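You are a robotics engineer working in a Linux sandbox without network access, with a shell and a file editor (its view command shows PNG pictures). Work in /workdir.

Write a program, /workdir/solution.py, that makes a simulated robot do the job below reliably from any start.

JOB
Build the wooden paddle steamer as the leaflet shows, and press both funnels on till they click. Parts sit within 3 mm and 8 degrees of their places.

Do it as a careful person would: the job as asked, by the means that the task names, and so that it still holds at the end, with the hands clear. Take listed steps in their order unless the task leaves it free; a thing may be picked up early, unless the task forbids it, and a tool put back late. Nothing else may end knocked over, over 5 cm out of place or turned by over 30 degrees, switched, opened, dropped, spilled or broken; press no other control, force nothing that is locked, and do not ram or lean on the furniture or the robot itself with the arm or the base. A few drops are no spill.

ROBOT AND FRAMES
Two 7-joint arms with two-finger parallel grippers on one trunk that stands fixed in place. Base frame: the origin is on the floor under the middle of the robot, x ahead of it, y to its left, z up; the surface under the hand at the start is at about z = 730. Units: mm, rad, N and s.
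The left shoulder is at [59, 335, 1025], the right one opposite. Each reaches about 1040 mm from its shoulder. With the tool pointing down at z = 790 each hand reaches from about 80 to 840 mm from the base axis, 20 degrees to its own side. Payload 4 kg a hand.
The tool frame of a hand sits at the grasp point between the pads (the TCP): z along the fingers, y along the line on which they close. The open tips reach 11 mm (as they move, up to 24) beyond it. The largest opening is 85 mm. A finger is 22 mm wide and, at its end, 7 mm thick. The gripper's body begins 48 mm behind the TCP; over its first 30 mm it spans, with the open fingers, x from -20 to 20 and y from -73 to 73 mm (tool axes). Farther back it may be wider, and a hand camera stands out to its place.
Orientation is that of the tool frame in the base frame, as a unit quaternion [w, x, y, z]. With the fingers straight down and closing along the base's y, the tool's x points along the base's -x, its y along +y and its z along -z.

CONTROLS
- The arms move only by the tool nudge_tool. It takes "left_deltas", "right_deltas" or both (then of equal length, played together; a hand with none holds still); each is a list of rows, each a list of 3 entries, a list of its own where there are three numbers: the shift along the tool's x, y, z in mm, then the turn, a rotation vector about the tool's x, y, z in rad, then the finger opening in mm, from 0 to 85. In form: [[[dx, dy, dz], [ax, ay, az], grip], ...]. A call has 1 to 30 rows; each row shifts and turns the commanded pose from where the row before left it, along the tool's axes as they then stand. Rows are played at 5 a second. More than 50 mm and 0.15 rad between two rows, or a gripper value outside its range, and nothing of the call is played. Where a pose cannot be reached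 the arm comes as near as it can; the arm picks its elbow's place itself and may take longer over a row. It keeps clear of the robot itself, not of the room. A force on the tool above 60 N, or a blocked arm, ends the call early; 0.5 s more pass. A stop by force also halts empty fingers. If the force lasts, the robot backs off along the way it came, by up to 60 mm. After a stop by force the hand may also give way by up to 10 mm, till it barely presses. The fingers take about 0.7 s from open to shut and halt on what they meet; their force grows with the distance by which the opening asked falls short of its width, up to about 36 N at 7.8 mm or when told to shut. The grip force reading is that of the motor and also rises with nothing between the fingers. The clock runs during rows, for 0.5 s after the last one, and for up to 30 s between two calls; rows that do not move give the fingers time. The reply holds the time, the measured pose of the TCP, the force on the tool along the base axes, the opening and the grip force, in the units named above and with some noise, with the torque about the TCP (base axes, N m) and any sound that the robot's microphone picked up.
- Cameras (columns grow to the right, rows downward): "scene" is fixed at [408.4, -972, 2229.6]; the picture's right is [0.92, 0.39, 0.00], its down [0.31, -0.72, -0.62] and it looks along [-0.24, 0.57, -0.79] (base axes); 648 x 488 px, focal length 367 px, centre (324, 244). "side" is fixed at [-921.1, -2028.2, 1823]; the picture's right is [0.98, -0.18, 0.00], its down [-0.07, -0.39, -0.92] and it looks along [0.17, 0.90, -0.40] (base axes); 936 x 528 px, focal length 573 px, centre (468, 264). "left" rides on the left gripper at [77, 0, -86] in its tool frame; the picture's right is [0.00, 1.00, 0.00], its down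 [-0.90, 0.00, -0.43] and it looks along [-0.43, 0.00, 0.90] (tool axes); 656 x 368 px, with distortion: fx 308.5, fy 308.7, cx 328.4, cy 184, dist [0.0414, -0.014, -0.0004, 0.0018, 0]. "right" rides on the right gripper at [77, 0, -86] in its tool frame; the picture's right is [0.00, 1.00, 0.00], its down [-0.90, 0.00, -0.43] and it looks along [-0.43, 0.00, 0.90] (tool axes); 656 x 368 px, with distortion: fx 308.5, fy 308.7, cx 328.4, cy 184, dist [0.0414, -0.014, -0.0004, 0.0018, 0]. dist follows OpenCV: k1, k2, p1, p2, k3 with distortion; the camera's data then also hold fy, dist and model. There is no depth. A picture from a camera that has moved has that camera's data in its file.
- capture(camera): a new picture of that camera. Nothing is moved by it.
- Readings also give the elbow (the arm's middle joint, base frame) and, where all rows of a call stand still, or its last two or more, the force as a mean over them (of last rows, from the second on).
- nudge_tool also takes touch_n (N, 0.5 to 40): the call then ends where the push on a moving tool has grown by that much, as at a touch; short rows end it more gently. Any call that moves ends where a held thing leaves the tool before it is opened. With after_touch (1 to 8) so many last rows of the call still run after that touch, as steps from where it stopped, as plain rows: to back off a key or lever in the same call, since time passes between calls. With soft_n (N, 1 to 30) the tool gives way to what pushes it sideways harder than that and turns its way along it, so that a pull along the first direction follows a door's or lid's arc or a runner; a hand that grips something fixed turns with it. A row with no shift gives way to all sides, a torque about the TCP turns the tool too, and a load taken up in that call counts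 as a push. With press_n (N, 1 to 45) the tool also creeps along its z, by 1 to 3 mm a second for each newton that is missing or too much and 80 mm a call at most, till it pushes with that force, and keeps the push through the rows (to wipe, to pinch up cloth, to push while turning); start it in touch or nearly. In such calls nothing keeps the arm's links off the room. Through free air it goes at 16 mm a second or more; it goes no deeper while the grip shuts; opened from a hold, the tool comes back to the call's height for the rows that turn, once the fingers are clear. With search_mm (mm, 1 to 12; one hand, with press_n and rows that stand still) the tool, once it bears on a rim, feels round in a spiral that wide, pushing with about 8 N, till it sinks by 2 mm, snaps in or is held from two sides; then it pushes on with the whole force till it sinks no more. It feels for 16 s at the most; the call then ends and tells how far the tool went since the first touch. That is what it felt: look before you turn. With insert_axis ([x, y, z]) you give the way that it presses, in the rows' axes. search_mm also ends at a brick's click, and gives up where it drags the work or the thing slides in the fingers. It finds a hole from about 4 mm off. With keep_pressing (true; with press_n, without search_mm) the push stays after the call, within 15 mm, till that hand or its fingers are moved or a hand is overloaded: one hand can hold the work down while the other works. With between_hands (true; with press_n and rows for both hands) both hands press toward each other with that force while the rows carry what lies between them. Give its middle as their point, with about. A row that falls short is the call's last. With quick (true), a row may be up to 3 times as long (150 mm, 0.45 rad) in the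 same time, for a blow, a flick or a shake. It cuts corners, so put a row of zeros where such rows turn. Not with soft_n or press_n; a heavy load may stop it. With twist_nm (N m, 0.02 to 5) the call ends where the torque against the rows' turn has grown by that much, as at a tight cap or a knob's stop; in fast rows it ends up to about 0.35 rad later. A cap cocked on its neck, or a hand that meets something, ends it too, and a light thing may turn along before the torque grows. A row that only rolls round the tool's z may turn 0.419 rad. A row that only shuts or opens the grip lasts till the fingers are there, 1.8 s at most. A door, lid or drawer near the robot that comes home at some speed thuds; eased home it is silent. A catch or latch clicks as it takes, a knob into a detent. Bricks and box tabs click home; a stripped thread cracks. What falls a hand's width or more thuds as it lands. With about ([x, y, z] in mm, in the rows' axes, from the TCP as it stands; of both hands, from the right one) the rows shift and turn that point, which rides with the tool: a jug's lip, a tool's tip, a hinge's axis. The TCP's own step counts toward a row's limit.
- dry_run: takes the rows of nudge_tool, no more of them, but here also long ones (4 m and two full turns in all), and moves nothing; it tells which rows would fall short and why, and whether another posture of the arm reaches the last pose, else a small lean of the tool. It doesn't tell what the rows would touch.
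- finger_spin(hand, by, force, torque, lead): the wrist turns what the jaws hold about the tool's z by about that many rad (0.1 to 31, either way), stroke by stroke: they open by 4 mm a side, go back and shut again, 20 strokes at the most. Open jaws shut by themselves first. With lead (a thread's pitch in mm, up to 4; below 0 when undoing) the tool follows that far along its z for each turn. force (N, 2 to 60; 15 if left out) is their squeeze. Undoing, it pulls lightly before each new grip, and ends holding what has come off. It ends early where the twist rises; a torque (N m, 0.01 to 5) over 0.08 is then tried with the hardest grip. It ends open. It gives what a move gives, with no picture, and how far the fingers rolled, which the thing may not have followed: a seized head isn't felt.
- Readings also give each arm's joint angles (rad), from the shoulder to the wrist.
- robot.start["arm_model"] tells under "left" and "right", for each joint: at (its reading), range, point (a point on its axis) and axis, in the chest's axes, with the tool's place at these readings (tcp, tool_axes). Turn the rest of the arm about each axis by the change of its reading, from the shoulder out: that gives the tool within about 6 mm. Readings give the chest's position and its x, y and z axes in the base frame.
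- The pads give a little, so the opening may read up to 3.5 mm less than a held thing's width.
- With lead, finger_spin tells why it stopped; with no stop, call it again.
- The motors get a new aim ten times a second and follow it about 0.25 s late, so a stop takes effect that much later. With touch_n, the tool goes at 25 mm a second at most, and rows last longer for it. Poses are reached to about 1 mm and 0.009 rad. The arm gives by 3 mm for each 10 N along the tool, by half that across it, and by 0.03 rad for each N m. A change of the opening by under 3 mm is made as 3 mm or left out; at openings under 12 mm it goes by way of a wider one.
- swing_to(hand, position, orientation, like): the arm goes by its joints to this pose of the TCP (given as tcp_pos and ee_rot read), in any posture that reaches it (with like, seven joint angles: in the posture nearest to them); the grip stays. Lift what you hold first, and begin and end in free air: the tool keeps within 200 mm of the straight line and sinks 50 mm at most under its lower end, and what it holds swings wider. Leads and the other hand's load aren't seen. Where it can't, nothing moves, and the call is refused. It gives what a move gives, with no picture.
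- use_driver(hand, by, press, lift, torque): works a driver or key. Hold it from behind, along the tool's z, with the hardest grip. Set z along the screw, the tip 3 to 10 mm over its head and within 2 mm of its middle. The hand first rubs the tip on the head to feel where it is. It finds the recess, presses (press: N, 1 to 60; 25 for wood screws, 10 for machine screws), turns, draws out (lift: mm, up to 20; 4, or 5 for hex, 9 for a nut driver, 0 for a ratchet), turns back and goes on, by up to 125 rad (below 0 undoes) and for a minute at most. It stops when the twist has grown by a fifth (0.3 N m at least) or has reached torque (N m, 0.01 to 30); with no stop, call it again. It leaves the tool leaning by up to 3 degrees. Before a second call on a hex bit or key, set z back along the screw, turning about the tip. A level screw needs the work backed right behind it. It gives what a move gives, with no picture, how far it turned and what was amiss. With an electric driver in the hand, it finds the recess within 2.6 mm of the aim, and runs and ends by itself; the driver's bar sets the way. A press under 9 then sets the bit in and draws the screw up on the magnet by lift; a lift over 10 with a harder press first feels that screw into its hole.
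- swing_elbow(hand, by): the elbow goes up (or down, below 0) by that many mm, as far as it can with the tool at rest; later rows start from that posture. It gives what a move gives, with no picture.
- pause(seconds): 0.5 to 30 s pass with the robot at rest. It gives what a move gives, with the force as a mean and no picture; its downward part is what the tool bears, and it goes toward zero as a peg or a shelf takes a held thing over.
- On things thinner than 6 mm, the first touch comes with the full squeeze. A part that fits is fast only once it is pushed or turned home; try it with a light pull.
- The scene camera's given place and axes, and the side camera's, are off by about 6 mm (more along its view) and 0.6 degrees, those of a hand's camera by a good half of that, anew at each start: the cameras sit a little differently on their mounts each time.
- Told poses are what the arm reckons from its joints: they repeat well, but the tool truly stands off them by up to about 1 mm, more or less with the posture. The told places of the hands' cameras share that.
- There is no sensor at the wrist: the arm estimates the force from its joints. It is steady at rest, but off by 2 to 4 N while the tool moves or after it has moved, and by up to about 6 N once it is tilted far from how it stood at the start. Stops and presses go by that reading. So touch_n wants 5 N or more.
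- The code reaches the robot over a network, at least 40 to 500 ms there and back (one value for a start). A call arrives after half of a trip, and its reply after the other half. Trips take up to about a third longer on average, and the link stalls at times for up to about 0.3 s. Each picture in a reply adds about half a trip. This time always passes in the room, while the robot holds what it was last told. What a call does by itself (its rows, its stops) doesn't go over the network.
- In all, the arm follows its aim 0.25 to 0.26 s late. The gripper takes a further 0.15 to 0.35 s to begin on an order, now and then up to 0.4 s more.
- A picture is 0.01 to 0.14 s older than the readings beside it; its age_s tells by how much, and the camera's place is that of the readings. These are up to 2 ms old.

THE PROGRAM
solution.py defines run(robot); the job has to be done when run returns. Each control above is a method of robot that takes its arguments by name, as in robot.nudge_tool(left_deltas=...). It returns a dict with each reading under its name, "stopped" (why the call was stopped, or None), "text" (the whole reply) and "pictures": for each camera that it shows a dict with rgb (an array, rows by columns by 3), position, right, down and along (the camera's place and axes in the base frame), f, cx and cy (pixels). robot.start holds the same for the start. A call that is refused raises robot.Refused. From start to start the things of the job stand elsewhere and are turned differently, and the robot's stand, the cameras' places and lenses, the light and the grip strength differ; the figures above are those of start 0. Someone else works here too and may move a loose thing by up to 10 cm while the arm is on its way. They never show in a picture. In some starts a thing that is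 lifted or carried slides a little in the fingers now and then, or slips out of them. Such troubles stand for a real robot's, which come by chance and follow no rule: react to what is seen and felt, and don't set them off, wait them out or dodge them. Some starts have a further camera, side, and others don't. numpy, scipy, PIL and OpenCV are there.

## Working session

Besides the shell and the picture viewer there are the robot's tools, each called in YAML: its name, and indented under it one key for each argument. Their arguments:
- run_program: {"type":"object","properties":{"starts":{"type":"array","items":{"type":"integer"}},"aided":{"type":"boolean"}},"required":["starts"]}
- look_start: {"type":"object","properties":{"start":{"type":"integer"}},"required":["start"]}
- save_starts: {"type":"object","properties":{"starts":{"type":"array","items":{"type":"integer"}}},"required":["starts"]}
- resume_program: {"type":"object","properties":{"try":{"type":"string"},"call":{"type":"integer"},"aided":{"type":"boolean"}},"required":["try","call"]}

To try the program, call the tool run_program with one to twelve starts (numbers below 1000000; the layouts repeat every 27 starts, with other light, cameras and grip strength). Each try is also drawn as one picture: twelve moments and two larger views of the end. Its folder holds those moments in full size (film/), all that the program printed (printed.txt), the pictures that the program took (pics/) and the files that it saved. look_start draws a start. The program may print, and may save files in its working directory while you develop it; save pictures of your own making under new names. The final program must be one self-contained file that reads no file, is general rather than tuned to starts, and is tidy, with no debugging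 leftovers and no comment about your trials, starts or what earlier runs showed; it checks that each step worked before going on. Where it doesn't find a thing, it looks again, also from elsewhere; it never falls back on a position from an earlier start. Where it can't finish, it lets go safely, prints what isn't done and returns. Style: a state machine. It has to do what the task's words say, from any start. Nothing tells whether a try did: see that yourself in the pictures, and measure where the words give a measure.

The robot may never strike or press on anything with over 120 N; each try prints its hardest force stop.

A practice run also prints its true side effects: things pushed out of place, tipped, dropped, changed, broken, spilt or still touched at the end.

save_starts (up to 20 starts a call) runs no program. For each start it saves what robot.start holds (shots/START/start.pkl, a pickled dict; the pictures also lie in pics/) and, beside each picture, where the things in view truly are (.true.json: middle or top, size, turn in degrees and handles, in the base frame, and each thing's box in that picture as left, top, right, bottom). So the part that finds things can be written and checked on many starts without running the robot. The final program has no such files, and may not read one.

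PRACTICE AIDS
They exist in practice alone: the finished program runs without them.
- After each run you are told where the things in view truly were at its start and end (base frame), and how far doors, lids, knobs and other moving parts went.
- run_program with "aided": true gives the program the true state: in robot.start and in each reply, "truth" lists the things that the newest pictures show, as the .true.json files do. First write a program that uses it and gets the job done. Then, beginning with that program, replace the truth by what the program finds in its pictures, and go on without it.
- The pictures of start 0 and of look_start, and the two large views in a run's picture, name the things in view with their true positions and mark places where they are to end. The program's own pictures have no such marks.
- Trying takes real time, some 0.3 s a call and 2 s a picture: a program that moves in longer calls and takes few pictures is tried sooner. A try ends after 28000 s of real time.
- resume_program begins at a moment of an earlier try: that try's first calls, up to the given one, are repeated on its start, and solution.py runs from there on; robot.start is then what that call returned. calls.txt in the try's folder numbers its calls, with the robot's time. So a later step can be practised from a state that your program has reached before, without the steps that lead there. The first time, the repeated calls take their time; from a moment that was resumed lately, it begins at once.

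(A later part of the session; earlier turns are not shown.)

```bash
cd /workdir && cat src/c_view.py
```

```text
# ---------------------------------------------------------------- pictures

# Each paint against the board's blue: log(red/green) and log(blue/green), their spreads, and the range of log brightness.
COLOURS = {
    "blue": ((0.0, 0.0), (0.07, 0.06), (-0.7, 0.4)),
    "white": ((0.3, -0.36), (0.085, 0.07), (0.2, 1.7)),
    "black": ((0.27, -0.24), (0.08, 0.07), (-2.2, -0.1)),
    "deck": ((0.52, -0.75), (0.1, 0.1), (0.1, 1.1)),
    "brown": ((0.56, -0.45), (0.09, 0.08), (-1.2, 0.0)),
    "wood": ((0.77, -1.0), (0.1, 0.14), (-1.0, 0.8)),
    "teak": ((0.82, -0.92), (0.11, 0.11), (-0.3, 0.8)),
    "yellow": ((0.71, -1.33), (0.12, 0.17), (-0.7, 0.7)),
    "red": ((1.5, -0.5), (0.3, 0.2), (-1.5, 0.0)),
    "green": ((-0.31, -0.56), (0.12, 0.08), (-1.2, 0.7)),
    "orange": ((1.17, -1.09), (0.17, 0.12), (-0.6, 0.8)),
}
HUES, HUE_SPREADS, SHADES = (np.array(column, np.float32) for column in zip(*COLOURS.values()))


def tints_of(rgb):
    """Hue and brightness with the camera's tone curve undone, so that shade leaves the hue alone."""
    rgb = np.clip(rgb, 0, 255)
    logs = np.log(rgb + 12) - 0.5 * np.log(285 - rgb)
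    return np.dstack([logs[..., 0] - logs[..., 1], logs[..., 2] - logs[..., 1], logs.mean(2)])


def likeness(tints, colour):
    """From 0 to 1, how well tints fit the paints with these numbers."""
    shade = tints[..., 2] - np.clip(tints[..., 2], SHADES[colour][..., 0], SHADES[colour][..., 1])
    misfit = (((tints[..., :2] - HUES[colour]) / HUE_SPREADS[colour]) ** 2).sum(-1) + (shade / 0.2) ** 2
    return 1 / (1 + (misfit / 6) ** 3)


def camera_frame(picture):
    axes = np.array([picture["right"], picture["down"], picture["along"]]).T
    return frame(picture["position"], Rotation.from_matrix(axes).as_matrix())


class View:
    """One picture of a hand camera, freed of distortion, with the pose of the hand that took it."""

    def __init__(self, picture, arm):
        self.arm, self.hand = arm, hand_shape(min(round(arm.width), FULL_OPENING))
        self.tool = camera_frame(picture) @ inv(arm.told_mount)
        self.focal = np.array([picture["f"], picture.get("fy", picture["f"])], float)
        self.centre = np.array([picture["cx"], picture["cy"]], float)
        raw = np.asarray(picture["rgb"], np.float32)
        self.size = raw.shape[1::-1]
        lens = np.array([[self.focal[0], 0, self.centre[0]], [0, self.focal[1], self.centre[1]], [0, 0, 1]])
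        u, v = cv2.initUndistortRectifyMap(lens, np.array(picture.get("dist", np.zeros(5)), float), None, lens,
                                           self.size, cv2.CV_32FC1)
        self.rgb = cv2.GaussianBlur(cv2.remap(raw, u, v, cv2.INTER_CUBIC, borderMode=cv2.BORDER_REPLICATE), (0, 0), 0.6)
        self.valid = (u > 3) & (v > 3) & (u < self.size[0] - 4) & (v < self.size[1] - 4)
        self.valid[[0, -1]] = self.valid[:, [0, -1]] = False
        tints = tints_of(self.rgb)
        board = (tints[..., 1] - tints[..., 0] > 0.21) & (tints[..., 1] > 0.08) & (tints[..., 2] > 1.2)
        if board.mean() > 0.02:
            arm.board_tint = np.median(tints[board], axis=0)
        self.tints = (tints - arm.board_tint).astype(np.float32)
        self.novelty = np.ones(self.valid.shape, np.float32)

    @property
    def camera(self):
        return self.tool @ self.arm.mount

    def pixels(self, C):
        """Pixels of points in the camera's frame."""
        return C[..., :2] / np.maximum(C[..., 2:], 1e-3) * self.focal + self.centre

    def project(self, P):
        return self.pixels(apply(inv(self.camera), P))

    def cells(self, uv):
        """Rows and columns of pixels; what lies outside the picture goes to its border, which is not valid."""
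        return tuple((np.clip(uv[..., i], 0, self.size[i] - 1) + 0.5).astype(int) for i in (1, 0))

    def in_sight(self, P, others):
        """Which points are in the picture and hidden neither by the hand nor by the others."""
        seen = self.valid[self.cells(self.project(P))]
        eye = self.camera[:3, 3]
        for shape, pose in [(self.hand, self.tool)] + list(others):
            k = np.flatnonzero(seen)
            into = inv(pose)
            seen[k] = ~shape.hides(apply(into, eye), apply(into, P[k]))
        return seen

    def edges(self, shape, T, others=()):
        """Numbers of the shape's edge points that are in plain sight."""
        sight = unit(apply(inv(T), self.camera[:3, 3]) - shape.points)
        a, b = (sight * shape.n1).sum(1), (sight * shape.n2).sum(1)
        k = np.flatnonzero((a * b < 0) | (shape.sharp & (a > 0.12) & (b > 0.12)))
        if shape is self.hand:
            return k
        return k[self.in_sight(apply(T, shape.points[k]), [(shape, T)] + list(others))]

    def measure(self, shape, T, k, reach):
        """For edge points: their places, the pixels they move across their edge for 1 mm along each base
        axis, how many pixels off the picture's nearest edge lies, and how much that edge counts."""
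        camera = self.camera
        P = apply(T, shape.points[k])
        C = apply(inv(camera), P)
        uv = self.pixels(C)
        along = unit(self.project(P + 0.1 * shape.tangents[k] @ T[:3, :3].T) - uv)
        normal = along[:, ::-1] * (1, -1)
        g = normal * self.focal / C[:, 2:]
        pull = np.c_[g, -(g * C[:, :2]).sum(1) / C[:, 2]] @ camera[:3, :3].T

        steps = np.arange(-reach - 1.5, reach + 1.6, 0.5)
        line = uv[:, None] + normal[:, None] * steps[:, None]
        profile = 0
        for side in (-1, 0, 1):
            q = (line + side * along[:, None]).astype(np.float32)
            profile = profile + cv2.remap(self.rgb, q[..., 0], q[..., 1], cv2.INTER_CUBIC,
                                          borderMode=cv2.BORDER_REPLICATE) / 3
        level = profile[:, 2:].mean(2) + profile[:, :-2].mean(2)
        slope = np.linalg.norm(profile[:, 2:] - profile[:, :-2], axis=2) * np.sqrt(200 / (abs(level) + 50))
        before, middle, after = slope[:, :-2], slope[:, 1:-1], slope[:, 2:]
        merit = ((middle >= before) & (middle > after)) * np.minimum(middle, 50)
        best = (merit * np.exp(-0.5 * (steps[2:-2] / (0.7 * reach)) ** 2)).argmax(1)
        pick = np.arange(len(k)), best
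        bend = np.minimum(before[pick] - 2 * middle[pick] + after[pick], -1e-6)
        offset = steps[2:-2][best] + np.clip(0.25 * (before[pick] - after[pick]) / bend, -0.5, 0.5)
        return P, pull, offset, np.clip((merit[pick] - 6) / 20, 0, 1)

    def outline(self, C):
        return cv2.convexHull(np.clip(self.pixels(C), -5000, 5000).round().astype(np.int32))

    def cover(self, things):
        """The pixels that these shapes cover, at their poses."""
        mask = np.zeros(self.valid.shape, np.uint8)
        for shape, pose in things:
            into = inv(self.camera) @ pose
            for corners, *_ in shape.solids:
                C = apply(into, corners)
                if C[:, 2].min() > 5:
                    cv2.fillConvexPoly(mask, self.outline(C), 1)
        return cv2.dilate(mask, np.ones((5, 5), np.uint8)) > 0

    def discount(self, things):
        """Let the pixels count less that show just what these shapes would show there."""
        paints = np.full(self.valid.shape, -1, np.int16)
        for shape, pose in sorted(things, key=lambda thing: thing[1][2, 3]):
            into = inv(self.camera) @ pose
            for corners, normal, colour in shape.faces:
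                C = apply(into, corners)
                if C[:, 2].min() > 5 and C[0] @ into[:3, :3] @ normal < 0:
                    cv2.fillConvexPoly(paints, self.outline(C), list(COLOURS).index(colour))
        self.novelty = (1 - 0.5 * (paints >= 0) * likeness(self.tints, paints)).astype(np.float32)

    @cached_property
    def grain(self):
        """The direction of the edges, as doubled angles, with a length of up to 1."""
        gx, gy = (cv2.Sobel(self.rgb, -1, *order, scale=0.125) for order in ((1, 0), (0, 1)))
        field = np.dstack([(gy * gy - gx * gx).sum(2), -2 * (gx * gy).sum(2)])
        field *= 100 / (abs(self.rgb.mean(2, keepdims=True)) + 25)
        length = np.linalg.norm(field, axis=2, keepdims=True) + 1e-3
        return field / length * np.clip((np.sqrt(length) - 6) / 14, 0, 1)


def edge_weights(shape, k, offset, strength, reach):
    return shape.weights[k] * strength / (1 + (offset / (0.25 * reach)) ** 2) / 1.5


def fit(shape, T, views, others, spread, reaches=(6, 4, 3, 2, 2), axes=np.eye(3), about=None):
    """Lay the shape's edges onto those of the pictures. spread is how far T may be off, in shifts along and
    turns about the given axes. Returns the pose and the covariance of its shift and turn in the base frame."""
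    about = apply(T, shape.middle) if about is None else about
    both = np.kron(np.eye(2), axes)
    prior = both @ np.diag(np.asarray(spread, float) ** -2) @ both.T
    change, pose = np.zeros(6), T
    for i, reach in enumerate(reaches):
        if i % 2 == 0:
            seen = [view.edges(shape, pose, others) for view in views]
        A, b = prior.copy(), -prior @ change
        for view, k in zip(views, seen):
            if len(k):
                P, pull, offset, strength = view.measure(shape, pose, k, reach)
                J = np.c_[pull, np.cross(P - about - change[:3], pull)]
                weight = edge_weights(shape, k, offset, strength, reach)
                A, b = A + J.T @ (J * weight[:, None]), b + J.T @ (weight * offset)
        change = change + np.linalg.solve(A, b)
        pose = twisted(T, change, about)
    return pose, np.linalg.inv(A)


def outlined(shape, T, view, others):
    """For the edge points in sight: how well the picture shows an edge there, and how much each counts."""
    k = view.edges(shape, T, others)
    if not len(k):
        return np.zeros((2, 0))
    _, _, offset, strength = view.measure(shape, T, k, 2)
    sight = apply(inv(T), view.camera[:3, 3]) - shape.points[k]
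    plain = ((sight * shape.n1[k]).sum(1) * (sight * shape.n2[k]).sum(1) < 0) | shape.painted[k]
    return (abs(offset) < 1.0) * strength, shape.weights[k] * (0.2 + plain)


def agreement(shape, T, view, others):
    """How well the picture bears a pose out, from 0 to 1, and the share of the shape that it shows."""
    P, normals, colours = shape.paint
    sight = unit(apply(inv(T), view.camera[:3, 3]) - P)
    weight = np.maximum((sight * normals).sum(1), 0)
    facing = np.flatnonzero((weight > 0.1) & ~shape.hides(apply(inv(T), view.camera[:3, 3]), P))
    seen = facing[view.in_sight(apply(T, P[facing]), others)]
    edged, counts = outlined(shape, T, view, others)
    if len(seen) < 5 or len(edged) < 5:
        return 0.0, 0.0
    cells = view.cells(view.project(apply(T, P[seen])))
    painted = np.average(likeness(view.tints[cells], colours[seen]) * view.novelty[cells], weights=weight[seen])
    return painted * np.average(edged, weights=counts), weight[seen].sum() / weight[facing].sum()


def shifts_in_picture(view, step, count):
    """A square grid of shifts across the camera's line of sight."""
    grid = step * np.arange(-count, count + 1)
    return [view.camera[:3, :2] @ shift for shift in product(grid, grid)]


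def resting(shape, R, x, y, floor):
    """The pose in which the shape, turned by R, has its middle over (x, y) and rests at this height."""
    middle = R @ shape.middle
    return frame((x - middle[0], y - middle[1], floor - (shape.corners @ R[2]).min()), R)


def rough_scores(view, shape, attitudes, spots, step, taken):
    """How well each of these attitudes on each of these spots fits the picture's colours and edges."""
    into, scores = inv(view.camera), np.zeros((len(attitudes), len(spots)), np.float32)
    C = apply(into, spots + EZ * min(shape.radius, 25) / 2)
    free = (view.valid & ~view.cover([(view.hand, view.tool)] + taken)).astype(np.float32)
    inside = np.flatnonzero((C[:, 2] > 40) & (abs(view.pixels(C) - view.centre) < np.array(view.size) / 2 + 30).all(1))
    if not len(inside):
        return scores
    C = C[inside]
    blur = max(1.0, 0.45 * step * view.focal[0] / np.median(C[:, 2]))
    P, normals, colours = (a[:90] for a in shape.paint)
    used, colours = np.unique(colours, return_inverse=True)
    painted = np.stack([cv2.GaussianBlur(likeness(view.tints, c) * view.novelty * free, (0, 0), blur) for c in used], -1)
    grain = cv2.GaussianBlur(view.grain * free[..., None], (0, 0), blur) * (0.6 + 0.7 * blur)
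    reach = int(0.3 * min(shape.radius, 60) * view.focal[0] / np.median(C[:, 2])) * 2 + 1
    inside = inside[cv2.dilate(painted.max(2), np.ones((reach, reach)))[view.cells(view.pixels(C))] > 0.4]
    k = np.random.default_rng(0).permutation(np.flatnonzero(~shape.buried))
    k = np.r_[k[shape.sharp[k]][:110], k[~shape.sharp[k]][:110]]
    share = np.where(shape.sharp[k], shape.weights[shape.sharp].sum() / max(shape.sharp[k].sum(), 1),
                     shape.weights[~shape.sharp].sum() / max((~shape.sharp[k]).sum(), 1)).astype(np.float32)
    origins = apply(into, spots[inside]).astype(np.float32)
    for i, R in enumerate(attitudes):
        pose = frame(R=into[:3, :3]) @ resting(shape, R, 0, 0, 0)

        def turned(vectors):
            return (vectors @ pose[:3, :3].T).astype(np.float32)

        def facing(points, directions):
            return -(origins @ turned(directions).T + (points * turned(directions)).sum(1))

        def mean(values, weights, cells):
            seen = free[cells] * weights
            return (values * seen).sum(1) / (0.7 * seen.sum(1) + 0.3 * weights.sum(1) + 1e-6)

        points = apply(pose, P).astype(np.float32)
        cells = view.cells(view.pixels(origins[:, None] + points))
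        colour = mean(painted[cells + (colours,)], np.maximum(facing(points, normals), 0), cells)
        points, tangents = apply(pose, shape.points[k]).astype(np.float32), turned(shape.tangents[k])
        a, b = facing(points, shape.n1[k]), facing(points, shape.n2[k])
        C = origins[:, None] + points
        cells = view.cells(view.pixels(C))
        dx, dy = (tangents[:, j] - C[..., j] / C[..., 2] * tangents[:, 2] for j in (0, 1))
        field = grain[cells]
        along = (field[..., 0] * (dx * dx - dy * dy) + field[..., 1] * 2 * dx * dy) / (dx * dx + dy * dy + 1e-6)
        outline = mean(np.minimum(along, 0.8), share * ((a * b < 0) + 0.5 * (shape.sharp[k] & (a > 0) & (b > 0))), cells)
        scores[i, inside] = colour * (outline + 0.05)
    return scores


def guesses(views, shape, attitudes, spots, step, taken, count):
    """The poses, out of these attitudes on these spots, that best fit the pictures."""
    scores, found = sum(rough_scores(view, shape, attitudes, spots, step, taken) for view in views), []
    while len(found) < count and scores.max() > 0.03:
        i, j = np.unravel_index(scores.argmax(), scores.shape)
        found.append(resting(shape, attitudes[i], *spots[j]))
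        alike = np.array([np.trace(R.T @ attitudes[i]) > 2.8 for R in attitudes])
        distance = np.linalg.norm(spots - spots[j], axis=1)
        scores[np.ix_(alike, distance < 3 * step)] = 0
        scores[:, distance < shape.radius / 2] *= 0.8
    return found


def aim_flag(pose, views, others):
    """An upright flagstaff's pose, turned about its pole to where the pictures show its flag."""
    P, normals, colours = FLAG.paint

    def redness(turn):
        T, total = pose @ yawed(turn), 0
        for view, seen in zip(views, [view.in_sight(apply(T, P[:150]), others) for view in views]):
            sight = apply(inv(T), view.camera[:3, 3]) - P[:150]
            area = np.maximum((sight * normals[:150]).sum(1), 0) / np.linalg.norm(sight, axis=1) ** 3
            total += (area * seen) @ (likeness(view.tints[view.cells(view.project(apply(T, P[:150])))], colours[0]) - 0.15)
        return total

    def whole(turn):
        return sum(agreement(FLAGSTAFF.shape, pose @ yawed(turn), view, others)[0] for view in views)

    turn = max(np.radians(np.arange(-180, 180, 6)), key=redness)
    if redness(turn) > 1.3 * max(redness(0), 0) and whole(turn) > 0.8 * whole(0):
        pose = pose @ yawed(turn)
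    flag = fit(FLAG, pose, views, others, (0.5, 0.5, 1, 0.002, 0.002, 0.15), (4, 3, 2, 2), about=apply(pose, FLAG.middle * EZ))[0]
    return pose @ yawed(yaw_of(inv(pose) @ flag))


def find_pads(arm, views):
    """Shift the camera on the hand to where its pictures show the finger pads."""
    view, spread = views[-1], (2, 2, 2, 0.001, 0.001, 0.001)

    def tried(shift):
        pose = fit(view.hand, shifted(view.tool, shift), [view], [], spread, (5, 4, 3, 2))[0]
        held = inv(view.tool) @ pose
        return sum(np.dot(*outlined(v.hand, v.tool @ held, v, [])) for v in views), held

    shifts = [shift + depth * view.camera[:3, 2] for shift in shifts_in_picture(view, 2.7, 3) for depth in range(-15, 16, 5)]
    held = max(map(tried, shifts), key=rating)[1]
    arm.mount = inv(held) @ arm.mount


def calibrate(arm, views, shape, T):
    """Find how the camera truly sits on the hand, from pictures of one thing and of the finger pads.
    Returns the thing's pose."""
    loose = np.array([8, 8, 8, 0.04, 0.04, 0.04])
    wobble = np.diag([0.4, 0.4, 0.4, 0.001, 0.001, 0.001]) ** 2
    pad_error = np.diag([0.5, 0.2, 0.5, 0.01, 0.02, 0.01]) ** 2
    find_pads(arm, views)
    for count in (1, 1, 0):
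        A = np.diag(1 / np.r_[20, 20, 5, 0.003, 0.003, 0.1, 5, 5, 5, 0.02, 0.02, 0.02] ** 2)
        b = np.zeros(12)
        b[3:5] = -A[3, 3] * rotvec(T[:3, :3] @ rot(-EZ * yaw_of(T)))[:2]
        for view in views:
            R, middle = view.tool[:3, :3], apply(T, shape.middle)
            both = np.kron(np.eye(2), R)
            fits = [fit(shape, shifted(T, shift), [view], [], loose, (7, 5, 3, 2) if count else (2, 2))
                    for shift in shifts_in_picture(view, 5, count)]
            thing = max(fits, key=lambda entry: agreement(shape, entry[0], view, [])[0])
            pads = fit(view.hand, view.tool, [view], [], loose, (3, 2, 2), about=view.tool[:3, 3])
            for (seen, spread), pose, about, own, error in (
                    (thing, T, middle, 1, wobble),
                    (pads, view.tool, view.tool[:3, 3], 0, len(views) * both @ pad_error @ both.T)):
                change = np.r_[apply(seen @ inv(pose), about) - about, rotvec(seen[:3, :3] @ pose[:3, :3].T)]
                lever = np.cross(R.T, about - view.tool[:3, 3]).T
                J = np.c_[own * np.eye(6), -np.block([[R, lever], [0 * R, R]])]
                weight = np.linalg.inv(spread + error)
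                A, b = A + J.T @ weight @ J, b + J.T @ weight @ change
        step = np.linalg.solve(A, b)
        T = twisted(T, step[:6], apply(T, shape.middle))
        arm.mount = twisted(arm.mount, step[6:], np.zeros(3))
    return T
```

```bash
cd /workdir && cat src/d_plan.py src/e_arm.py
```

```text
# ---------------------------------------------------------------- reach, room and grips

WRIST_TO_TCP = 309.5
STRETCH = 729.0
SPIN_RANGE = np.radians(150)
FINGERS_DOWN = np.diag([1.0, -1.0, -1.0])
LIFT_OFF = 16.0
HOVER = 7.0
RETREAT = 25.0


def attitude(spin, lean=(0, 0, 0)):
    """Tool axes: fingers down with the camera toward the bearing spin, then leant by a rotation vector."""
    return rot(lean) @ rot(EZ * spin) @ FINGERS_DOWN


def spin_and_lean(R):
    lean = unit(np.cross(-EZ, R[:, 2])) * angle(-EZ, R[:, 2])
    return yaw_of(rot(-lean) @ R), lean


def bearing(arm, T):
    """Of the wrist, seen from the shoulder."""
    x, y, _ = T[:3, 3] - WRIST_TO_TCP * T[:3, 2] - arm.shoulder
    return np.arctan2(y, x)


def spin_of(arm, T):
    """The spin at a pose, counted the way that the arm's last joint can turn to it."""
    return bearing(arm, T) + wrapped(spin_and_lean(T[:3, :3])[0] - bearing(arm, T))


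def strain(arm, poses, rise):
    """A price for working at each of these poses and up to rise above it; infinite where out of reach."""
    fingers = poses[:, :3, 2]
    wrist = poses[:, :3, 3] - WRIST_TO_TCP * fingers - arm.shoulder
    stretch = np.maximum(np.linalg.norm(wrist, axis=1), np.linalg.norm(wrist + rise * EZ, axis=1))
    outward = unit(wrist * (1, 1, 0))
    sides = poses[:, :3, 0] - fingers * poses[:, 2:3, 0] / (poses[:, 2:3, 2] - 1)
    spin = abs(wrapped(np.arctan2(sides[:, 1], sides[:, 0]) - np.arctan2(wrist[:, 1], wrist[:, 0])))
    kink = np.arccos(np.clip((stretch ** 2 + 314.4 ** 2 - 420.8 ** 2) / (2 * stretch * 314.4), -1, 1))
    dip = kink - np.arcsin(np.clip(wrist[:, 2] / stretch, -1, 1))
    forearm = outward * np.cos(dip)[:, None] - EZ * np.sin(dip)[:, None]
    bend = np.arccos(np.clip((forearm * fingers).sum(1), -1, 1))
    price = (np.maximum(stretch - 705, 0) / 18) ** 2 + np.maximum(spin - 1.7, 0) + 4 * np.maximum(0.6 - bend, 0)
    lean = np.arccos(np.clip(-fingers[:, 2], -1, 1))
    price += (np.maximum(lean - 0.85, 0) / 0.3) ** 2
    return np.where((stretch < STRETCH) & (spin < SPIN_RANGE) & (bend > 0.25) & (bend < 1.95) & (lean < 1.45), price, np.inf)


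def within_reach(arm, T):
    """The pose, with the hand leant about its TCP as far as the arm's length demands."""
    ray = T[:3, 3] - arm.shoulder
    far = np.linalg.norm(ray)
    most = np.arccos(np.clip((far ** 2 + WRIST_TO_TCP ** 2 - STRETCH ** 2) / (2 * far * WRIST_TO_TCP), -1, 1))
    excess = max(angle(T[:3, 2], ray) - most, 0)
    return twisted(T, np.r_[0, 0, 0, excess * unit(np.cross(T[:3, 2], ray))])


class Terrain:
    """The height of all that stands on a square of the table, grown sideways by some margins."""

    def __init__(self, things, middle, half, cell, margins):
        self.corner, self.cell, self.count = np.asarray(middle[:2]) - half, cell, int(2 * half / cell)
        self.margins = np.array(margins, np.float32)
        height = np.full((self.count, self.count), TABLE, np.float32)
        for shape, pose in things:
            P = apply(pose, shape.surface)
            P = P[(abs(P[:, :2] - middle[:2]) < half).all(1)]
            np.maximum.at(height, self.cells(P), P[:, 2])
        height = cv2.morphologyEx(height, cv2.MORPH_CLOSE, np.ones((3, 3)))
        sizes = [2 * round(margin / cell) + 1 for margin in margins]
        self.layers = np.dstack([cv2.dilate(height, cv2.getStructuringElement(cv2.MORPH_ELLIPSE, (n, n))) for n in sizes])

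    def cells(self, P):
        return tuple(np.clip((P[..., i] - self.corner[i]) / self.cell, 0, self.count - 1).astype(int) for i in (0, 1))

    def gaps(self, P):
        """How high the points stand over the terrain, for each margin."""
        return P[..., 2:] - self.layers[self.cells(P)]

    def room(self, P):
        """How many of the margins a cloud of points keeps; its lowest points may come close to the ground."""
        slack = 1.2 + 0.25 * (P[..., 2:] - P[..., 2:].min(-2, keepdims=True))
        return (self.gaps(P) >= np.minimum(self.margins, slack)).all(-2).sum(-1)


def underside(P, cell=2.5):
    """The lowest of the points over each small square."""
    P = P[np.argsort(P[:, 2])]
    key = np.round(P[:, :2] / cell).astype(int) @ (1, 4096)
    return P[np.unique(key, return_index=True)[1]]


def settled(shape, pose, terrain):
    """The pose that a shape takes when it is let down onto the terrain and tips till it rests."""
    for _ in range(4):
        P, centre = underside(apply(pose, shape.surface), 4.0), apply(pose, shape.mass_centre)
        x, y, _ = (P - centre).T
        rise, *tip = linprog((1, 0, 0), -np.c_[np.ones(len(P)), y, -x], terrain.gaps(P)[:, 0],
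                             bounds=[(None, None), (-0.15, 0.15), (-0.15, 0.15)]).x
        pose = twisted(pose, np.r_[0, 0, rise, tip, 0], centre)
    return pose


def route(arm, start, goal, terrain, body, margin):
    """Poses from start to goal that keep the points of body (tool frame) over the terrain and stay low."""
    (spin, lean), (_, lean_to) = spin_and_lean(start[:3, :3]), spin_and_lean(goal[:3, :3])
    spin = arm.spin + wrapped(spin - arm.spin) if start is arm.pose else spin_of(arm, start)
    turn = spin_of(arm, goal) - spin
    way = goal[:3, 3] - start[:3, 3]
    count = 2 + int(max(np.linalg.norm(way) / 15, abs(turn) / 0.1, np.linalg.norm(lean_to - lean) / 0.06))
    line = [frame(start[:3, 3] + t * way, attitude(spin + t * turn, lean + t * (lean_to - lean)))
            for t in np.linspace(0, 1, count)]
    level = np.array([T[2, 3] for T in line])

    def raised(T, height):
        return within_reach(arm, shifted(T, EZ * (height - T[2, 3])))

    for _ in range(3):
        level = level + [max(0, margin - terrain.gaps(apply(raised(T, z), body)).min()) for T, z in zip(line, level)]
        level = np.minimum(np.maximum.accumulate(level), np.maximum.accumulate(level[::-1])[::-1])
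    level = np.max([level, np.r_[level[1:], 0], np.r_[0, level[:-1]]], axis=0)
    up = [raised(start, z) for z in np.arange(start[2, 3], level[0], 20)[1:]]
    down = [raised(goal, z) for z in np.arange(goal[2, 3], level[-1], 20)[::-1]]
    return up + [raised(T, z) for T, z in zip(line, level)] + down


def up_of(pose):
    """The vertical in a thing's own frame, rounded."""
    return (0, 0, 1) if pose[2, 2] > UPRIGHT else tuple(pose[2, :3].round(2))


class Grip:
    """One way to hold a part: the tool's pose in the part's frame, the width held and a price."""

    def __init__(self, tool, width, price):
        self.tool, self.width, self.price = tool, width, price
        corners = product((-PAD_WIDTH / 2, PAD_WIDTH / 2), (-width / 2 - 4, width / 2 + 4), [tip_reach(width)], [1])
        self.tips, self.undersides = np.array(list(corners)) @ tool.T, {}

    def hand(self, opening, up):
        """The points of the hand that may meet something, in the part's frame, whose axis up is vertical."""
        if (opening, up) not in self.undersides:
            points = underside(apply(frame(R=levelling(up)) @ self.tool, hand_shape(opening).surface))
            self.undersides[opening, up] = (points @ levelling(up)).astype(np.float32)
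        return self.undersides[opening, up]


@lru_cache(maxsize=None)
def grips(kind, up):
    """Ways to hold a part that rests with this axis up, so that the pads bear well on it
    and the rest of the hand keeps off it."""
    found, upright = [], up[2] == 1
    body = kind.shape.surface[::1 + len(kind.shape.surface) // 1500]
    pitches = np.radians(np.arange(-48, 49, 8) if upright else np.arange(-64, 65, 8))
    for (across, width, points), side, pitch in product(kind.patches, (1, -1), pitches):
        if abs(across @ up) > (0.1 if len(kind.patches) > 2 else 0.6) or side < 0 and upright and kind.fold != 1:
            continue
        along = unit(np.cross(across, up))
        rise = np.cross(along, across)
        fingers = rot(side * across * pitch) @ -rise
        R = np.column_stack([np.cross(side * across, fingers), side * across, fingers])
        spans, heights = points @ along, points @ rise
        ground = 0 if upright else (body[abs(body @ along - spans.mean()) < np.ptp(spans) / 2 + 10] @ rise).min()
        ground += 1.8 + (width / 2 + 7) * abs(across @ up)
        offsets = np.linspace(spans.min(), spans.max(), 7)
        if np.ptp(spans) <= 12:
            offsets = spans.mean() - np.unique([0, 7 * (not upright) * fingers @ along])
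        levels = np.maximum(heights.max() - np.array([34, 27, 21, 17, 13, 10]), max(heights.min() - 10, ground))
        for offset, level in product(offsets, np.unique(levels)):
            tip = (offset + 8 * fingers @ along) * along + (level + 11 * abs(np.sin(pitch))) * rise
            local = (points - tip) @ R
            inset = np.min([PAD_WIDTH / 2 - abs(local[:, 0]), -local[:, 2], PAD_LENGTH + local[:, 2]], axis=0)
            borne = points[inset >= 0]
            tool = frame(tip - tip_reach(width) * fingers, R)
            if len(borne) < 6 or hand_shape(width).holds(apply(inv(tool), body), 1.0).any():
                continue
            spread, overlap = np.sqrt(borne.var(0).sum()), heights.max() - level
            off_centre = abs((borne.mean(0) - kind.shape.mass_centre) @ along)
            price = (pitch / 0.5) ** 2 + (6 / spread) ** 2 + (off_centre / 16) ** 2 + (5 / overlap) ** 2
            found.append(Grip(tool, width, price + (3 / (inset.max() + 0.1)) ** 2))
    return found


ROOM_MARGINS = (1.5, 3, 5, 8)
ROOM_PRICES = np.array([np.inf, 5, 1.8, 0.6, 0])


class Site:
    """Where a part is taken or put down: poses of it that differ by turns about the vertical, and what stands round.
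    gaps are the openings to choose from, on each side of the part, with their prices.
    failed lists the arms and tool poses with which something has gone wrong."""

    def __init__(self, kind, poses, around, gaps, failed):
        self.poses, self.gaps, self.failed, self.up = np.array(poses), gaps, failed, up_of(poses[0])
        shape, middle = kind.shape, apply(poses[0], kind.shape.middle)
        self.terrain = Terrain(around, middle, 340, 1.0, ROOM_MARGINS)
        self.sunk = max(0, -self.terrain.gaps(apply(poses[0], shape.surface))[:, 0].min())
        gap = self.terrain.gaps(apply(poses[0], shape.corners[shape.corners[:, 2] >= 0]))[:, 0].min()
        self.snug = np.array([shifted(pose, -EZ * gap * (abs(gap) < 3)) for pose in poses])
        self.own = Terrain([(shape, shifted(self.snug[0], 200 * EZ))], middle, 150, 1.0, (1,))
        self.own.layers -= 200

    def strains(self, arms, grip):
        """Each arm's price for a grip at each pose, as far as reach and the finger tips go."""
        clear = (self.terrain.gaps(grip.tips @ self.snug[:, :3].transpose(0, 2, 1))[..., 0] > 1).all(1)
        if not clear.any():
            return np.full((len(arms), len(clear)), np.inf)
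        tools = self.snug @ grip.tool
        prices = np.where(clear, [strain(arm, tools, self.sunk + LIFT_OFF) for arm in arms], np.inf)
        for arm, T in self.failed:
            near = np.linalg.norm(tools[:, :3, 3] - T[:3, 3], axis=1) < 30
            prices[arms.index(arm)] += 3 * (near & ((tools[:, :3, :3] * T[:3, :3]).sum((1, 2)) > 2.95))
        return prices

    def prices(self, grip, strains, retreat=0.0):
        """The same with a price for the room that the whole hand has, and the best opening at each pose.
        The hand comes and goes straight up and down, after drawing back along its fingers by retreat."""
        rooms = np.full((len(self.gaps), len(self.poses)), np.inf)
        openings = np.minimum(grip.width + 2 * np.array(list(self.gaps)), FULL_OPENING).round().astype(int)

        def room(terrain, opening, k, back=0.0):
            R, p = self.snug[k, :3, :3].astype(np.float32), self.snug[k, None, :3, 3].astype(np.float32)
            return terrain.room((grip.hand(opening, self.up) - np.float32(back * grip.tool[:3, 2])) @ R.transpose(0, 2, 1) + p)

        k = np.flatnonzero(np.isfinite(strains).any(0))
        shut = room(self.terrain, grip.width, k)
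        k, shut = k[shut > 0], shut[shut > 0]
        for i, (opening, extra) in enumerate(zip(openings, self.gaps.values())):
            if len(k) and room(self.own, opening, [0], retreat)[0]:
                rooms[i, k] = ROOM_PRICES[np.minimum(shut, room(self.terrain, opening, k))] + extra
        return strains + rooms.min(0), openings[rooms.argmin(0)]


TAKING, PUTTING = {8: 0, 4.5: 0.8}, {5: 0, 2.5: 0.5}


class Plan:
    """Which arm moves a part from start to goal, with which grip and which openings at the two ends."""

    def __init__(self, price, arm, grip, start, opening, lift, goal, release):
        self.price, self.arm, self.grip = price, arm, grip
        self.start, self.opening, self.lift = start, opening, lift
        self.goal, self.release = goal, release


def plans(arms, kind, source, target, limit):
    """For each arm and each pose at the source, the best way to the target at a price under limit; the best first."""
    found = {}
    for grip in sorted((grip for up in {source.up, target.up} for grip in grips(kind, up)), key=lambda grip: grip.price):
        bound = min([limit] + [plan.price + 1 for plan in found.values()])
        if grip.price > bound:
            break
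        taking, putting = source.strains(arms, grip), target.strains(arms, grip)
        if grip.price + (taking.min(1) + putting.min(1)).min() >= bound:
            continue
        taking, openings = source.prices(grip, taking)
        if grip.price + (taking.min(1) + putting.min(1)).min() >= bound:
            continue
        putting, releases = target.prices(grip, putting, RETREAT)
        bearings = [np.arctan2(*(site.poses @ grip.tool)[:, 1::-1, 1].T) for site in (source, target)]
        totals = grip.price + taking[..., None] + putting[:, None] + 0.3 * abs(wrapped(bearings[0][:, None] - bearings[1]))
        for a, i in zip(*np.nonzero((totals < limit).any(2))):
            j = totals[a, i].argmin()
            if (a, i) not in found or totals[a, i, j] < found[a, i].price:
                found[a, i] = Plan(totals[a, i, j], arms[a], grip, source.poses[i], openings[i], source.sunk + LIFT_OFF,
                                   target.poses[j], releases[j])
    return sorted(found.values(), key=lambda plan: plan.price)


# ---------------------------------------------------------------- one arm

ELBOW_UP = [0.0, 0.4, 0.0, 1.5, 0.0, 1.25, 0.0]


class Trouble(Exception):
    """A step did not work out."""


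class Arm:
    """An arm with its gripper and camera, moved by poses in the base frame."""

    def __init__(self, robot, name, side):
        self.robot, self.name, self.side = robot, name, side
        start = robot.start
        self.shoulder = start["chest position"] + start["arm_model"][name]["point"][1] @ np.array(start["chest axes"])
        self.clicked = False
        self.read(start)
        self.opening = min(self.width, FULL_OPENING)
        self.told_mount = self.mount = inv(self.pose) @ camera_frame(start["pictures"][name])
        self.board_tint = np.array([-0.22, 0.25, 2.1])

    def read(self, reply):
        w, x, y, z = reply[self.name + "_ee_rot"]
        self.pose = frame(reply[self.name + "_tcp_pos"], Rotation.from_quat([x, y, z, w]).as_matrix())
        self.width = max(reply[self.name + "_grip_width"], 0.0)
        self.force = np.array(reply[self.name + "_wrist_force"])
        self.clicked |= any(sound in str(reply.get("heard")) for sound in ("snap", "click"))
        self.holding = self.width > 4 and reply[self.name + "_grasp_force"] > 8
        self.joints = reply[self.name + "_joint angles"]
        wound = bearing(self, self.pose) - self.side * self.joints[6]
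        self.spin = wound + wrapped(spin_and_lean(self.pose[:3, :3])[0] - wound)

    def look(self):
        return View(self.robot.capture(camera=self.name)["pictures"][self.name], self)

    def rows(self, poses, step, turn, slack=1.5):
        """Rows for a path, as few as keep within slack of it."""
        rows, here, skipped = [], self.pose, []
        for pose, following in zip(poses, list(poses[1:]) + [None]):
            skipped.append(pose[:3, 3] - here[:3, 3])
            if following is not None:
                distance, rotation = apart(here, following)
                off = np.linalg.norm(np.cross(skipped, unit(following[:3, 3] - here[:3, 3])), axis=1).max()
                if distance <= step and rotation <= turn and off <= slack:
                    continue
            distance, rotation = apart(here, pose)
            count = int(np.ceil(max(distance / step, rotation / turn, 1e-6)))
            spin = rotvec(here[:3, :3].T @ pose[:3, :3]) / count
            for i in range(count):
                shift = (here[:3, :3] @ rot(i * spin)).T @ skipped[-1] / count
                rows.append([shift.tolist(), spin.tolist(), float(self.opening)])
            here, skipped = pose, []
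        return rows

    def reaches(self, poses):
        """Whether a dry run finds all of a path in reach."""
        rows = self.rows(poses, 200, 0.7, slack=8)
        if len(rows) > 30:
            rows = self.rows(poses, 400, 1.2, slack=30)[:30]
        text = self.robot.dry_run(**{self.name + "_deltas": rows})["text"]
        if "fall short" in text: note("dry run:", text[:300])  #D
        return "fall short" not in text

    def play(self, rows, **options):
        """Play rows till they are done or something stops them; returns the last reply."""
        for first in range(0, len(rows), 30):
            loaded = self.holding and self.opening == 0
            reply = self.robot.nudge_tool(**{self.name + "_deltas": rows[first:first + 30]}, **options)
            self.read(reply)
            if loaded and not self.holding:
                raise Trouble("the part slipped out of the fingers")
            if reply["stopped"]:
                break
        return reply

    def move(self, *poses, step=45.0):
        reply = self.play(self.rows(poses, step, 0.145))
        if reply["stopped"]:
            raise Trouble(f"the {self.name} arm was {reply['stopped']}")

    def swing(self, pose):
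        """Go by the joints to a pose, into the posture that leaves them most room to turn."""
        x, y, z, w = Rotation.from_matrix(pose[:3, :3]).as_quat()
        self.read(self.robot.swing_to(hand=self.name, position=pose[:3, 3].tolist(), orientation=[w, x, y, z], like=ELBOW_UP))

    def rise(self, height, step=20.0):
        self.move(*[within_reach(self, shifted(self.pose, EZ * z)) for z in np.linspace(0, height, 6)[1:]], step=step)

    def feel(self, *poses, step, force):
        """Move slowly; returns whether a touch ended the move."""
        return bool(self.play(self.rows(poses, step, 0.03), touch_n=force)["stopped"])

    def stand(self, count=1, **options):
        return self.play([[[0, 0, 0], [0, 0, 0], float(self.opening)]] * count, **options)

    def open_to(self, opening):
        self.opening = float(np.clip(opening, 0, FULL_OPENING))
        self.stand()

    def push_down(self, force, count=5, **options):
        reply = self.stand(count, press_n=force, insert_axis=(-self.pose[2, :3]).tolist(), **options)
        note("push", force, options, (reply["stopped"] or "")[32:70], self.force, round(self.pose[2, 3], 1))  #D

    def as_told(self, view, T):
        """A pose for the tool, found in the picture just taken, in terms of the arm's own readings."""
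        return self.pose @ inv(view.tool) @ T
```

```bash
cd /workdir && cat src/e_scene.py
```

```text
# ---------------------------------------------------------------- what stands where

# How far a pose may be off: shifts along and turns about the base axes.
SLIGHT = (1.5, 1.5, 0.7, 0.002, 0.002, 0.008)
STANDING = (4, 4, 0.7, 0.004, 0.004, 0.08)
LEANING = (4, 4, 3, 0.08, 0.08, 0.08)

# Ratings of a pose. FAINT will do for a thing that has just been seen and now lies in the hand's shade.
SURE, FOUND, GONE, FAINT = 0.45, 0.27, 0.17, 0.08

# What to look for, the easiest first, and how many there are.
KIT = {SALOON: 1, WHEELHOUSE: 1, FUNNEL: 2, PADDLE_BOX: 2, CAPSTAN: 1, LIFEBOAT: 1, SUN_DECK: 1, HOLDER: 1, MAST: 1,
       FLAGSTAFF: 1}


class Thing:
    """One thing on the table. seat is its pose in the hull's frame, once it is in its place."""

    def __init__(self, kind, pose=None):
        self.kind, self.pose, self.spread = kind, pose, STANDING
        self.seat, self.clicked, self.presses = None, False, 0

    @property
    def item(self):
        return self.kind.shape, self.pose

    @property
    def middle(self):
        return apply(self.pose, self.kind.shape.middle)

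    def like_poses(self):
        """Its poses that look the same and differ by turns about the vertical."""
        return self.pose @ self.kind.turns if abs(self.pose[2, 2]) > UPRIGHT else [self.kind.usual(self.pose)]


class Scene:
    """The things on the table, as the pictures showed them."""

    def __init__(self):
        self.things, self.ghosts = [], []
        self.board = self.hull = None
        self.least_merit = FOUND

    def of(self, kind):
        return [thing for thing in self.things if thing.kind is kind]

    def loose(self, kind):
        return [thing for thing in self.of(kind) if thing.seat is None]

    def seated(self):
        return [thing for thing in self.things if thing.seat is not None]

    def missing(self):
        return [kind for kind, count in KIT.items() if len(self.of(kind)) < count]

    def open_steps(self):
        """The leaflet's steps that are not done, each with its empty places."""
        steps = [[(kind, frame(seat)) for kind, seat in step
                  if not any(np.allclose(seat, thing.seat[:3, 3], atol=1) for thing in self.seated())] for step in STEPS]
        return [step for step in steps if step]

    def items(self, *without):
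        return [thing.item for thing in self.things if thing not in without]

    def screens(self, thing, pose):
        """What may hide a thing at this pose; the hull takes its parts along."""
        riders = self.seated() if thing is self.hull else []
        return self.items(thing, self.board, *riders) + [(rider.kind.shape, pose @ rider.seat) for rider in riders]

    def move(self, thing, pose):
        thing.pose = pose
        if thing not in self.things:
            self.things.append(thing)
        if thing is self.hull:
            for rider in self.seated():
                rider.pose = pose @ rider.seat

    def forget(self, thing):
        self.things.remove(thing)
        self.ghosts.append(thing)

    def note_seat(self, part):
        """Count a part as in its place if its pose says so."""
        kind = part.kind
        for seat in (seat for step in self.open_steps() for other, seat in step if other is kind):
            turn = yaw_of(inv(self.hull.pose @ seat) @ part.pose)
            seat = seat @ yawed(np.round(turn * kind.fold / (2 * np.pi)) * 2 * np.pi / kind.fold if kind.fold else turn)
            off = inv(self.hull.pose @ seat) @ part.pose
            note("   seat", kind.name, show(off))  #D
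            if np.hypot(*off[:2, 3]) < 3 and abs(off[2, 3]) < 3.5 and off[2, 2] > UPRIGHT and abs(yaw_of(off)) < 0.08:
                part.seat, part.pose = seat, self.hull.pose @ seat

    # ---- following what is known

    def rate(self, thing, pose, views):
        """How well the pictures bear a pose out, near ones counting more, and the most that one of them shows."""
        shape, screens = thing.kind.shape, self.screens(thing, pose)
        poses = [fit(shape, pose, [view], screens, SLIGHT, (3, 2))[0] if len(views) > 1 else pose for view in views]
        scores, shares = np.array([agreement(shape, T, view, screens) for T, view in zip(poses, views)]).T
        weights = shares / [np.sum((view.camera[:3, 3] - pose[:3, 3]) ** 2) for view in views]
        return scores @ weights / (weights.sum() + 1e-12), shares.max()

    def tried(self, thing, start, views, spread, reaches=(6, 4, 3, 2, 2)):
        """Fit a thing from a pose on; returns its rating and the pose."""
        pose = fit(thing.kind.shape, start, views, self.screens(thing, start), spread, reaches)[0]
        if thing.kind is FLAGSTAFF and pose[2, 2] > 0.98:
            pose = aim_flag(pose, views, self.screens(thing, pose))
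        return *self.rate(thing, pose, views), pose

    def check(self, thing, views, spread=None, least=GONE):
        """Fit a thing anew, near where it was. Returns whether it may still be there."""
        spread = thing.spread if spread is None else spread
        score, share, pose = self.tried(thing, thing.pose, views, np.minimum(spread, STANDING))
        if share < 0.03:
            return True
        if score < SURE or np.greater(spread, STANDING).any():
            shifts = shifts_in_picture(views[0], 1.5 * spread[0], 1)
            other = max((self.tried(thing, shifted(thing.pose, shift * (1, 1, 0)), views, spread) for shift in shifts), key=rating)
            if other[0] > score + 0.08:
                score, share, pose = other
        note("   check", thing.kind.name, round(score, 2), round(share, 2), show(inv(thing.pose) @ pose))  #D
        if score > least:
            self.move(thing, pose)
        return score > least or share < (0.12 if thing is self.hull else 0.4)

    def review(self, views):
        """Fit anew what the pictures show of the loose things, and forget those that are gone."""
        if not self.check(self.hull, views):
            self.search(self.hull, views, (self.hull.pose, 160, 160))
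        for thing in [thing for kind in KIT for thing in self.loose(kind)]:
            if not self.check(thing, views):
                self.forget(thing)

    # ---- finding what is not

    def find_board(self, views):
        """The blue oblong on the table; its y axis points away from the robot."""
        top = TABLE + BOARD_THICKNESS
        found = []
        for view in views:
            blue = ((likeness(view.tints, 0) > 0.6) & view.valid).astype(np.uint8)
            _, labels, stats, _ = cv2.connectedComponentsWithStats(cv2.morphologyEx(blue, cv2.MORPH_OPEN, np.ones((3, 3))))
            if len(stats) > 1 and stats[1:, 4].max() > 0.02 * blue.size:
                v, u = np.nonzero(labels == 1 + stats[1:, 4].argmax())
                rays = np.c_[(np.c_[u, v] - view.centre) / view.focal, np.ones(len(u))] @ view.camera[:3, :3].T
                found.append((view.camera[:3, 3] + rays * (top - view.camera[2, 3]) / rays[:, 2:])[:, :2])
        if found:
            middle, sides, turn = cv2.minAreaRect(np.vstack(found).astype(np.float32))
            note("board", np.round(middle), np.round(sides), round(turn))  #D
            if abs(np.sort(sides)[::-1] - np.ptp(BOARD.shape.corners, axis=0)[:2]).max() < 40:
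                pose = planar(*middle, top, np.radians((turn + 90 * (sides[1] > sides[0])) % 180 - 180))
                self.board = Thing(BOARD)
                self.move(self.board, fit(BOARD.shape, pose, views, [], (15, 15, 0.5, 0.002, 0.002, 0.03), (8, 5, 3, 2))[0])

    def candidates(self, thing, views, area, attitudes, on, swing):
        """Rated poses of a thing that rests in one of these attitudes within an area (pose, half length, half width),
        on the table, the board or the things named by on, turned from the area's axes by no more than swing."""
        kind, shape, (middle, *halves) = thing.kind, thing.kind.shape, area
        leaning, uprightness = attitudes is kind.slants, attitudes[0][2, 2]
        step = 3.0 if kind.peg else np.clip(shape.radius / 9, 4, 16)
        x, y = np.meshgrid(*(np.arange(-half, half + 0.1, step) for half in halves))
        grid = apply(middle, np.c_[x.ravel(), y.ravel(), np.zeros(x.size)])
        floors = [Terrain([base.item for base in (self.board, *bases)], middle[:3, 3], np.hypot(*halves) + 10, 3.0, (0,))
                  for bases in [on] + [[], [self.hull]] * leaning]
        spots = np.unique(np.vstack([grid - floor.gaps(grid) * EZ for floor in floors]).round(1), axis=0)
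        spots[:, 2] -= kind.peg * (uprightness > UPRIGHT)
        fold = kind.fold if abs(uprightness) > UPRIGHT else 1
        count = 2 * int(np.ceil(swing * shape.radius / ((2.0 if leaning else 1.3) * step * max(fold, 1))))
        yaws = np.linspace(-swing / fold, swing / fold, count, endpoint=False) if fold else [0]
        turns = [rot(EZ * (yaw_of(middle) + yaw)) @ attitude for yaw, attitude in product(yaws, attitudes)]
        taken = self.items(thing, self.board, *on, *self.seated() * (thing is self.hull))
        spread = (step, step, 4, 0.15, 0.15, 0.15) if leaning else (step, step, 1.0, 0.004, 0.004, step / shape.radius)
        for group in [views] if leaning else [[view] for view in views]:
            poses = guesses(group, shape, turns, spots, step, taken, 16 if len(spots) < 200 or leaning else 4)
            if poses and fold == 1 and swing == np.pi:
                poses.append(twisted(poses[0], np.r_[0, 0, 0, np.pi * EZ], apply(poses[0], shape.middle)))
            for pose in poses:
                scale = group[0].focal[0] / np.linalg.norm(apply(pose, shape.middle) - group[0].camera[:3, 3])
                reaches = np.maximum(max(4, 1.2 * step * scale) * np.array([1, 0.7, 0.4, 0.25, 0, 0]), 2)
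                yield self.tried(thing, pose, group, spread, reaches)

    def merit(self, thing, score, share, pose):
        """A rating, lowered where little is seen, the thing is not upright, lies within another
        or was sought there in vain."""
        kind, points = thing.kind, thing.kind.shape.paint[0][:100]
        doubts = sum(ghost.kind is kind and np.linalg.norm(ghost.middle - apply(pose, kind.shape.middle)) < 8
                     and angle(ghost.pose[:3, 2], pose[:3, 2]) < 0.3 for ghost in self.ghosts)
        within = sum(shape.holds(apply(inv(T) @ pose, points[points[:, 2] >= 0]), 3).mean() for shape, T in self.items(thing))
        return score * min(1, share / 0.7) * 0.75 ** (doubts + 10 * within) * (1 if pose[2, 2] > UPRIGHT else 0.88)

    def shortlist(self, thing, views, ways, swing):
        """The best few candidates for each way to rest."""
        for way in ways:
            best = []
            for *_, pose in sorted(self.candidates(thing, views, *way, swing), key=lambda entry: -self.merit(thing, *entry)):
                if len(best) < 4 and not any(np.less(apart(pose, other), (5, 0.15)).all() for other in best):
                    best.append(pose)
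            yield from best

    def weighed(self, thing, start, views):
        """The merit and the pose of a thing that rests flat, fitted to all pictures."""
        score, share, pose = self.tried(thing, start, views, STANDING)
        return self.merit(thing, score, share, pose), pose

    def leant(self, thing, start, views):
        """The same for a thing that may lean anyhow, fitted again from poses round the best one."""
        best = self.tried(thing, start, views, LEANING, (8, 6, 4, 3, 2, 2))
        for sign, step in product((1, -1, 1, -1) * int(best[0] > GONE), np.diag((3, 3, 3, 0.12, 0.12, 0.12))):
            start = twisted(best[2], sign * step, apply(best[2], thing.kind.shape.middle))
            best = max(best, self.tried(thing, start, views, LEANING, (3, 2, 2, 2)), key=rating)
        return 0.85 * self.merit(thing, *best), best[2]

    def leanings(self, thing, views, rated, supports):
        """More rated poses: where a part may have tipped onto another, hang on its pins or lean near the rated ones."""
        kind, places = thing.kind, []
        ground = Terrain(self.items(), self.hull.middle, 700, 2.0, (0,))
        starts = [start for _, pose in rated[:4] for start in (pose, settled(kind.shape, pose, ground))]
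        starts += [shifted(self.hull.pose @ seat, EZ * z) for step in self.open_steps()[:1] for other, seat in step
                   if other is kind for z in np.arange(0, kind.depth + 4, 5)]
        found = [self.leant(thing, pose, views) for pose in starts]
        for place in [apply(pose, kind.shape.middle) for _, pose in rated]:
            if len(places) == 3 or max(map(rating, rated + found)) > SURE:
                break
            if all(np.hypot(*(place - other)[:2]) > 30 for other in places):
                places.append(place)
                ways = [((frame(place), 27, 27), kind.slants, supports)]
                found += [self.leant(thing, pose, views) for pose in self.shortlist(thing, views, ways, np.pi)]
        return found

    def search(self, thing, views, area, tumbled=False, swing=np.pi):
        """Look for a thing within an area; if tumbled, it may also lie or lean anyhow. Returns whether it was found."""
        kind = thing.kind
        supports = [other for other in self.things if other.kind in (HULL, SALOON, SUN_DECK, HOLDER)] * tumbled
        for view in views:
            view.discount([support.item for support in supports if support.kind is not HOLDER])
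        if kind.peg:
            ways = [((holder.pose, 42, 6), [np.eye(3)], [holder]) for holder in self.of(HOLDER)]
        else:
            ways = [(area, [np.eye(3)], supports)]
        ways += [(area, [attitude], supports) for attitude in kind.attitudes if tumbled and attitude[2, 2] < UPRIGHT]
        rated = [self.weighed(thing, pose, views) for pose in self.shortlist(thing, views, ways, swing)]
        if tumbled:
            rated += self.leanings(thing, views, sorted(rated, key=rating, reverse=True), supports)
        merit, pose = max(rated, key=rating, default=(0, None))
        note("search", kind.name, np.sort([m for m, _ in rated])[::-1][:7])  #D
        if merit < self.least_merit:
            return False
        note("   found", show(pose), "up", pose[2, :3])  #D
        thing.spread = LEANING if tumbled else STANDING
        self.move(thing, pose)
        return True

    def find_parts(self, views, area, tumbled=False):
        """Look for all that is missing."""
        for kind in self.missing():
            while kind in self.missing() and self.search(Thing(kind), views, area, tumbled and kind is not HOLDER):
                continue

    # ---- making room

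    def surroundings(self, part):
        return np.vstack([apply(pose, shape.surface[::5]) for shape, pose in self.items(part, self.board)])

    def pushes(self, arms, part):
        """Ways to push a part into the open with shut fingers: a price, the arm, its first pose and the shift."""
        shape, others = part.kind.shape, KDTree(self.surroundings(part))
        points, centre = apply(part.pose, shape.surface[::3]), apply(part.pose, shape.mass_centre)
        ground, options = Terrain(self.items(part), centre, 340, 1.0, (3,)), []
        for turn, aside in product(even_turns(16), (0, -0.4, 0.4)):
            ahead, left = turn[:3, 0], turn[:3, 1]
            line = centre + aside * np.ptp(points @ left) * left
            strip = points[abs((points - line) @ left) < 8]
            if not len(strip):
                continue
            tip = np.r_[line[:2] + (((strip - line) @ ahead).min() - 16) * ahead[:2], strip[:, 2].max() - 10]
            freedom = sum(np.log1p(min(others.query(points[::3] + far * ahead)[0].min(), 30)) for far in (8, 16, 28, 40))
            rights_it = part.kind is SALOON and part.pose[:3, 2] @ ahead < -0.9
            for quarter, lean in product(range(4), [(0, 0, 0), *at(circle(0.3, n=6), 0)]):
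                R = attitude(yaw_of(turn) + quarter * np.pi / 2, lean)
                start = frame(tip - R[:, 2] * tip_reach(0), R)
                hand = apply(start, hand_shape(0).surface)
                lift = max(0, *(2 - ground.gaps(hand + far * ahead).min() for far in range(0, 46, 9)))
                price = 0.4 * lift + 3 * abs(aside) + 3 * np.linalg.norm(lean) - freedom - 5 * rights_it
                poses = np.array([shifted(start, lift * EZ + far * ahead) for far in (0, 45)])
                options += [(price + strain(arm, poses, 0).max(), arm, poses[0], 45 * ahead) for arm in arms if lift < 7]
        return [option for option in options if np.isfinite(option[0])]

    def free_spots(self, part):
        """A few spots on and before the board, far from each other and from all but this part."""
        radius, (length, width) = min(part.kind.shape.radius, 40), BOARD.shape.corners.max(0)[:2]
        grid = np.array(list(product(np.arange(-length, length, 20), np.arange(-width - 100, width, 20), [0])))
        inside = np.minimum(length - abs(grid[:, 0]), width - abs(grid[:, 1]))
        spots = apply(self.board.pose, grid) - np.outer(inside < 0, BOARD_THICKNESS * EZ)
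        room = KDTree(self.surroundings(part)[:, :2]).query(spots[:, :2])[0] - radius
        merit = np.minimum(room, 70) + 25 * (inside > 0) - 0.05 * np.linalg.norm(spots - part.middle, axis=1)
        merit[(room < 15) | (abs(inside) < radius + 5)] = -np.inf
        found = []
        while len(found) < 4 and np.isfinite(merit.max()):
            found.append(spots[merit.argmax()])
            merit[np.linalg.norm(spots - found[-1], axis=1) < 130] = -np.inf
        return found

    def free_poses(self, part, spot, attitude):
        """The poses in which a part would rest on a spot in this attitude, clear of all else."""
        shape, ground = part.kind.shape, Terrain(self.items(part), spot, 150, 2.0, (8,))
        poses = [resting(shape, turn[:3, :3] @ attitude, *spot) for turn in even_turns(24)]
        return [pose for pose in poses if ground.gaps(apply(pose, shape.surface)).min() > -3]
```

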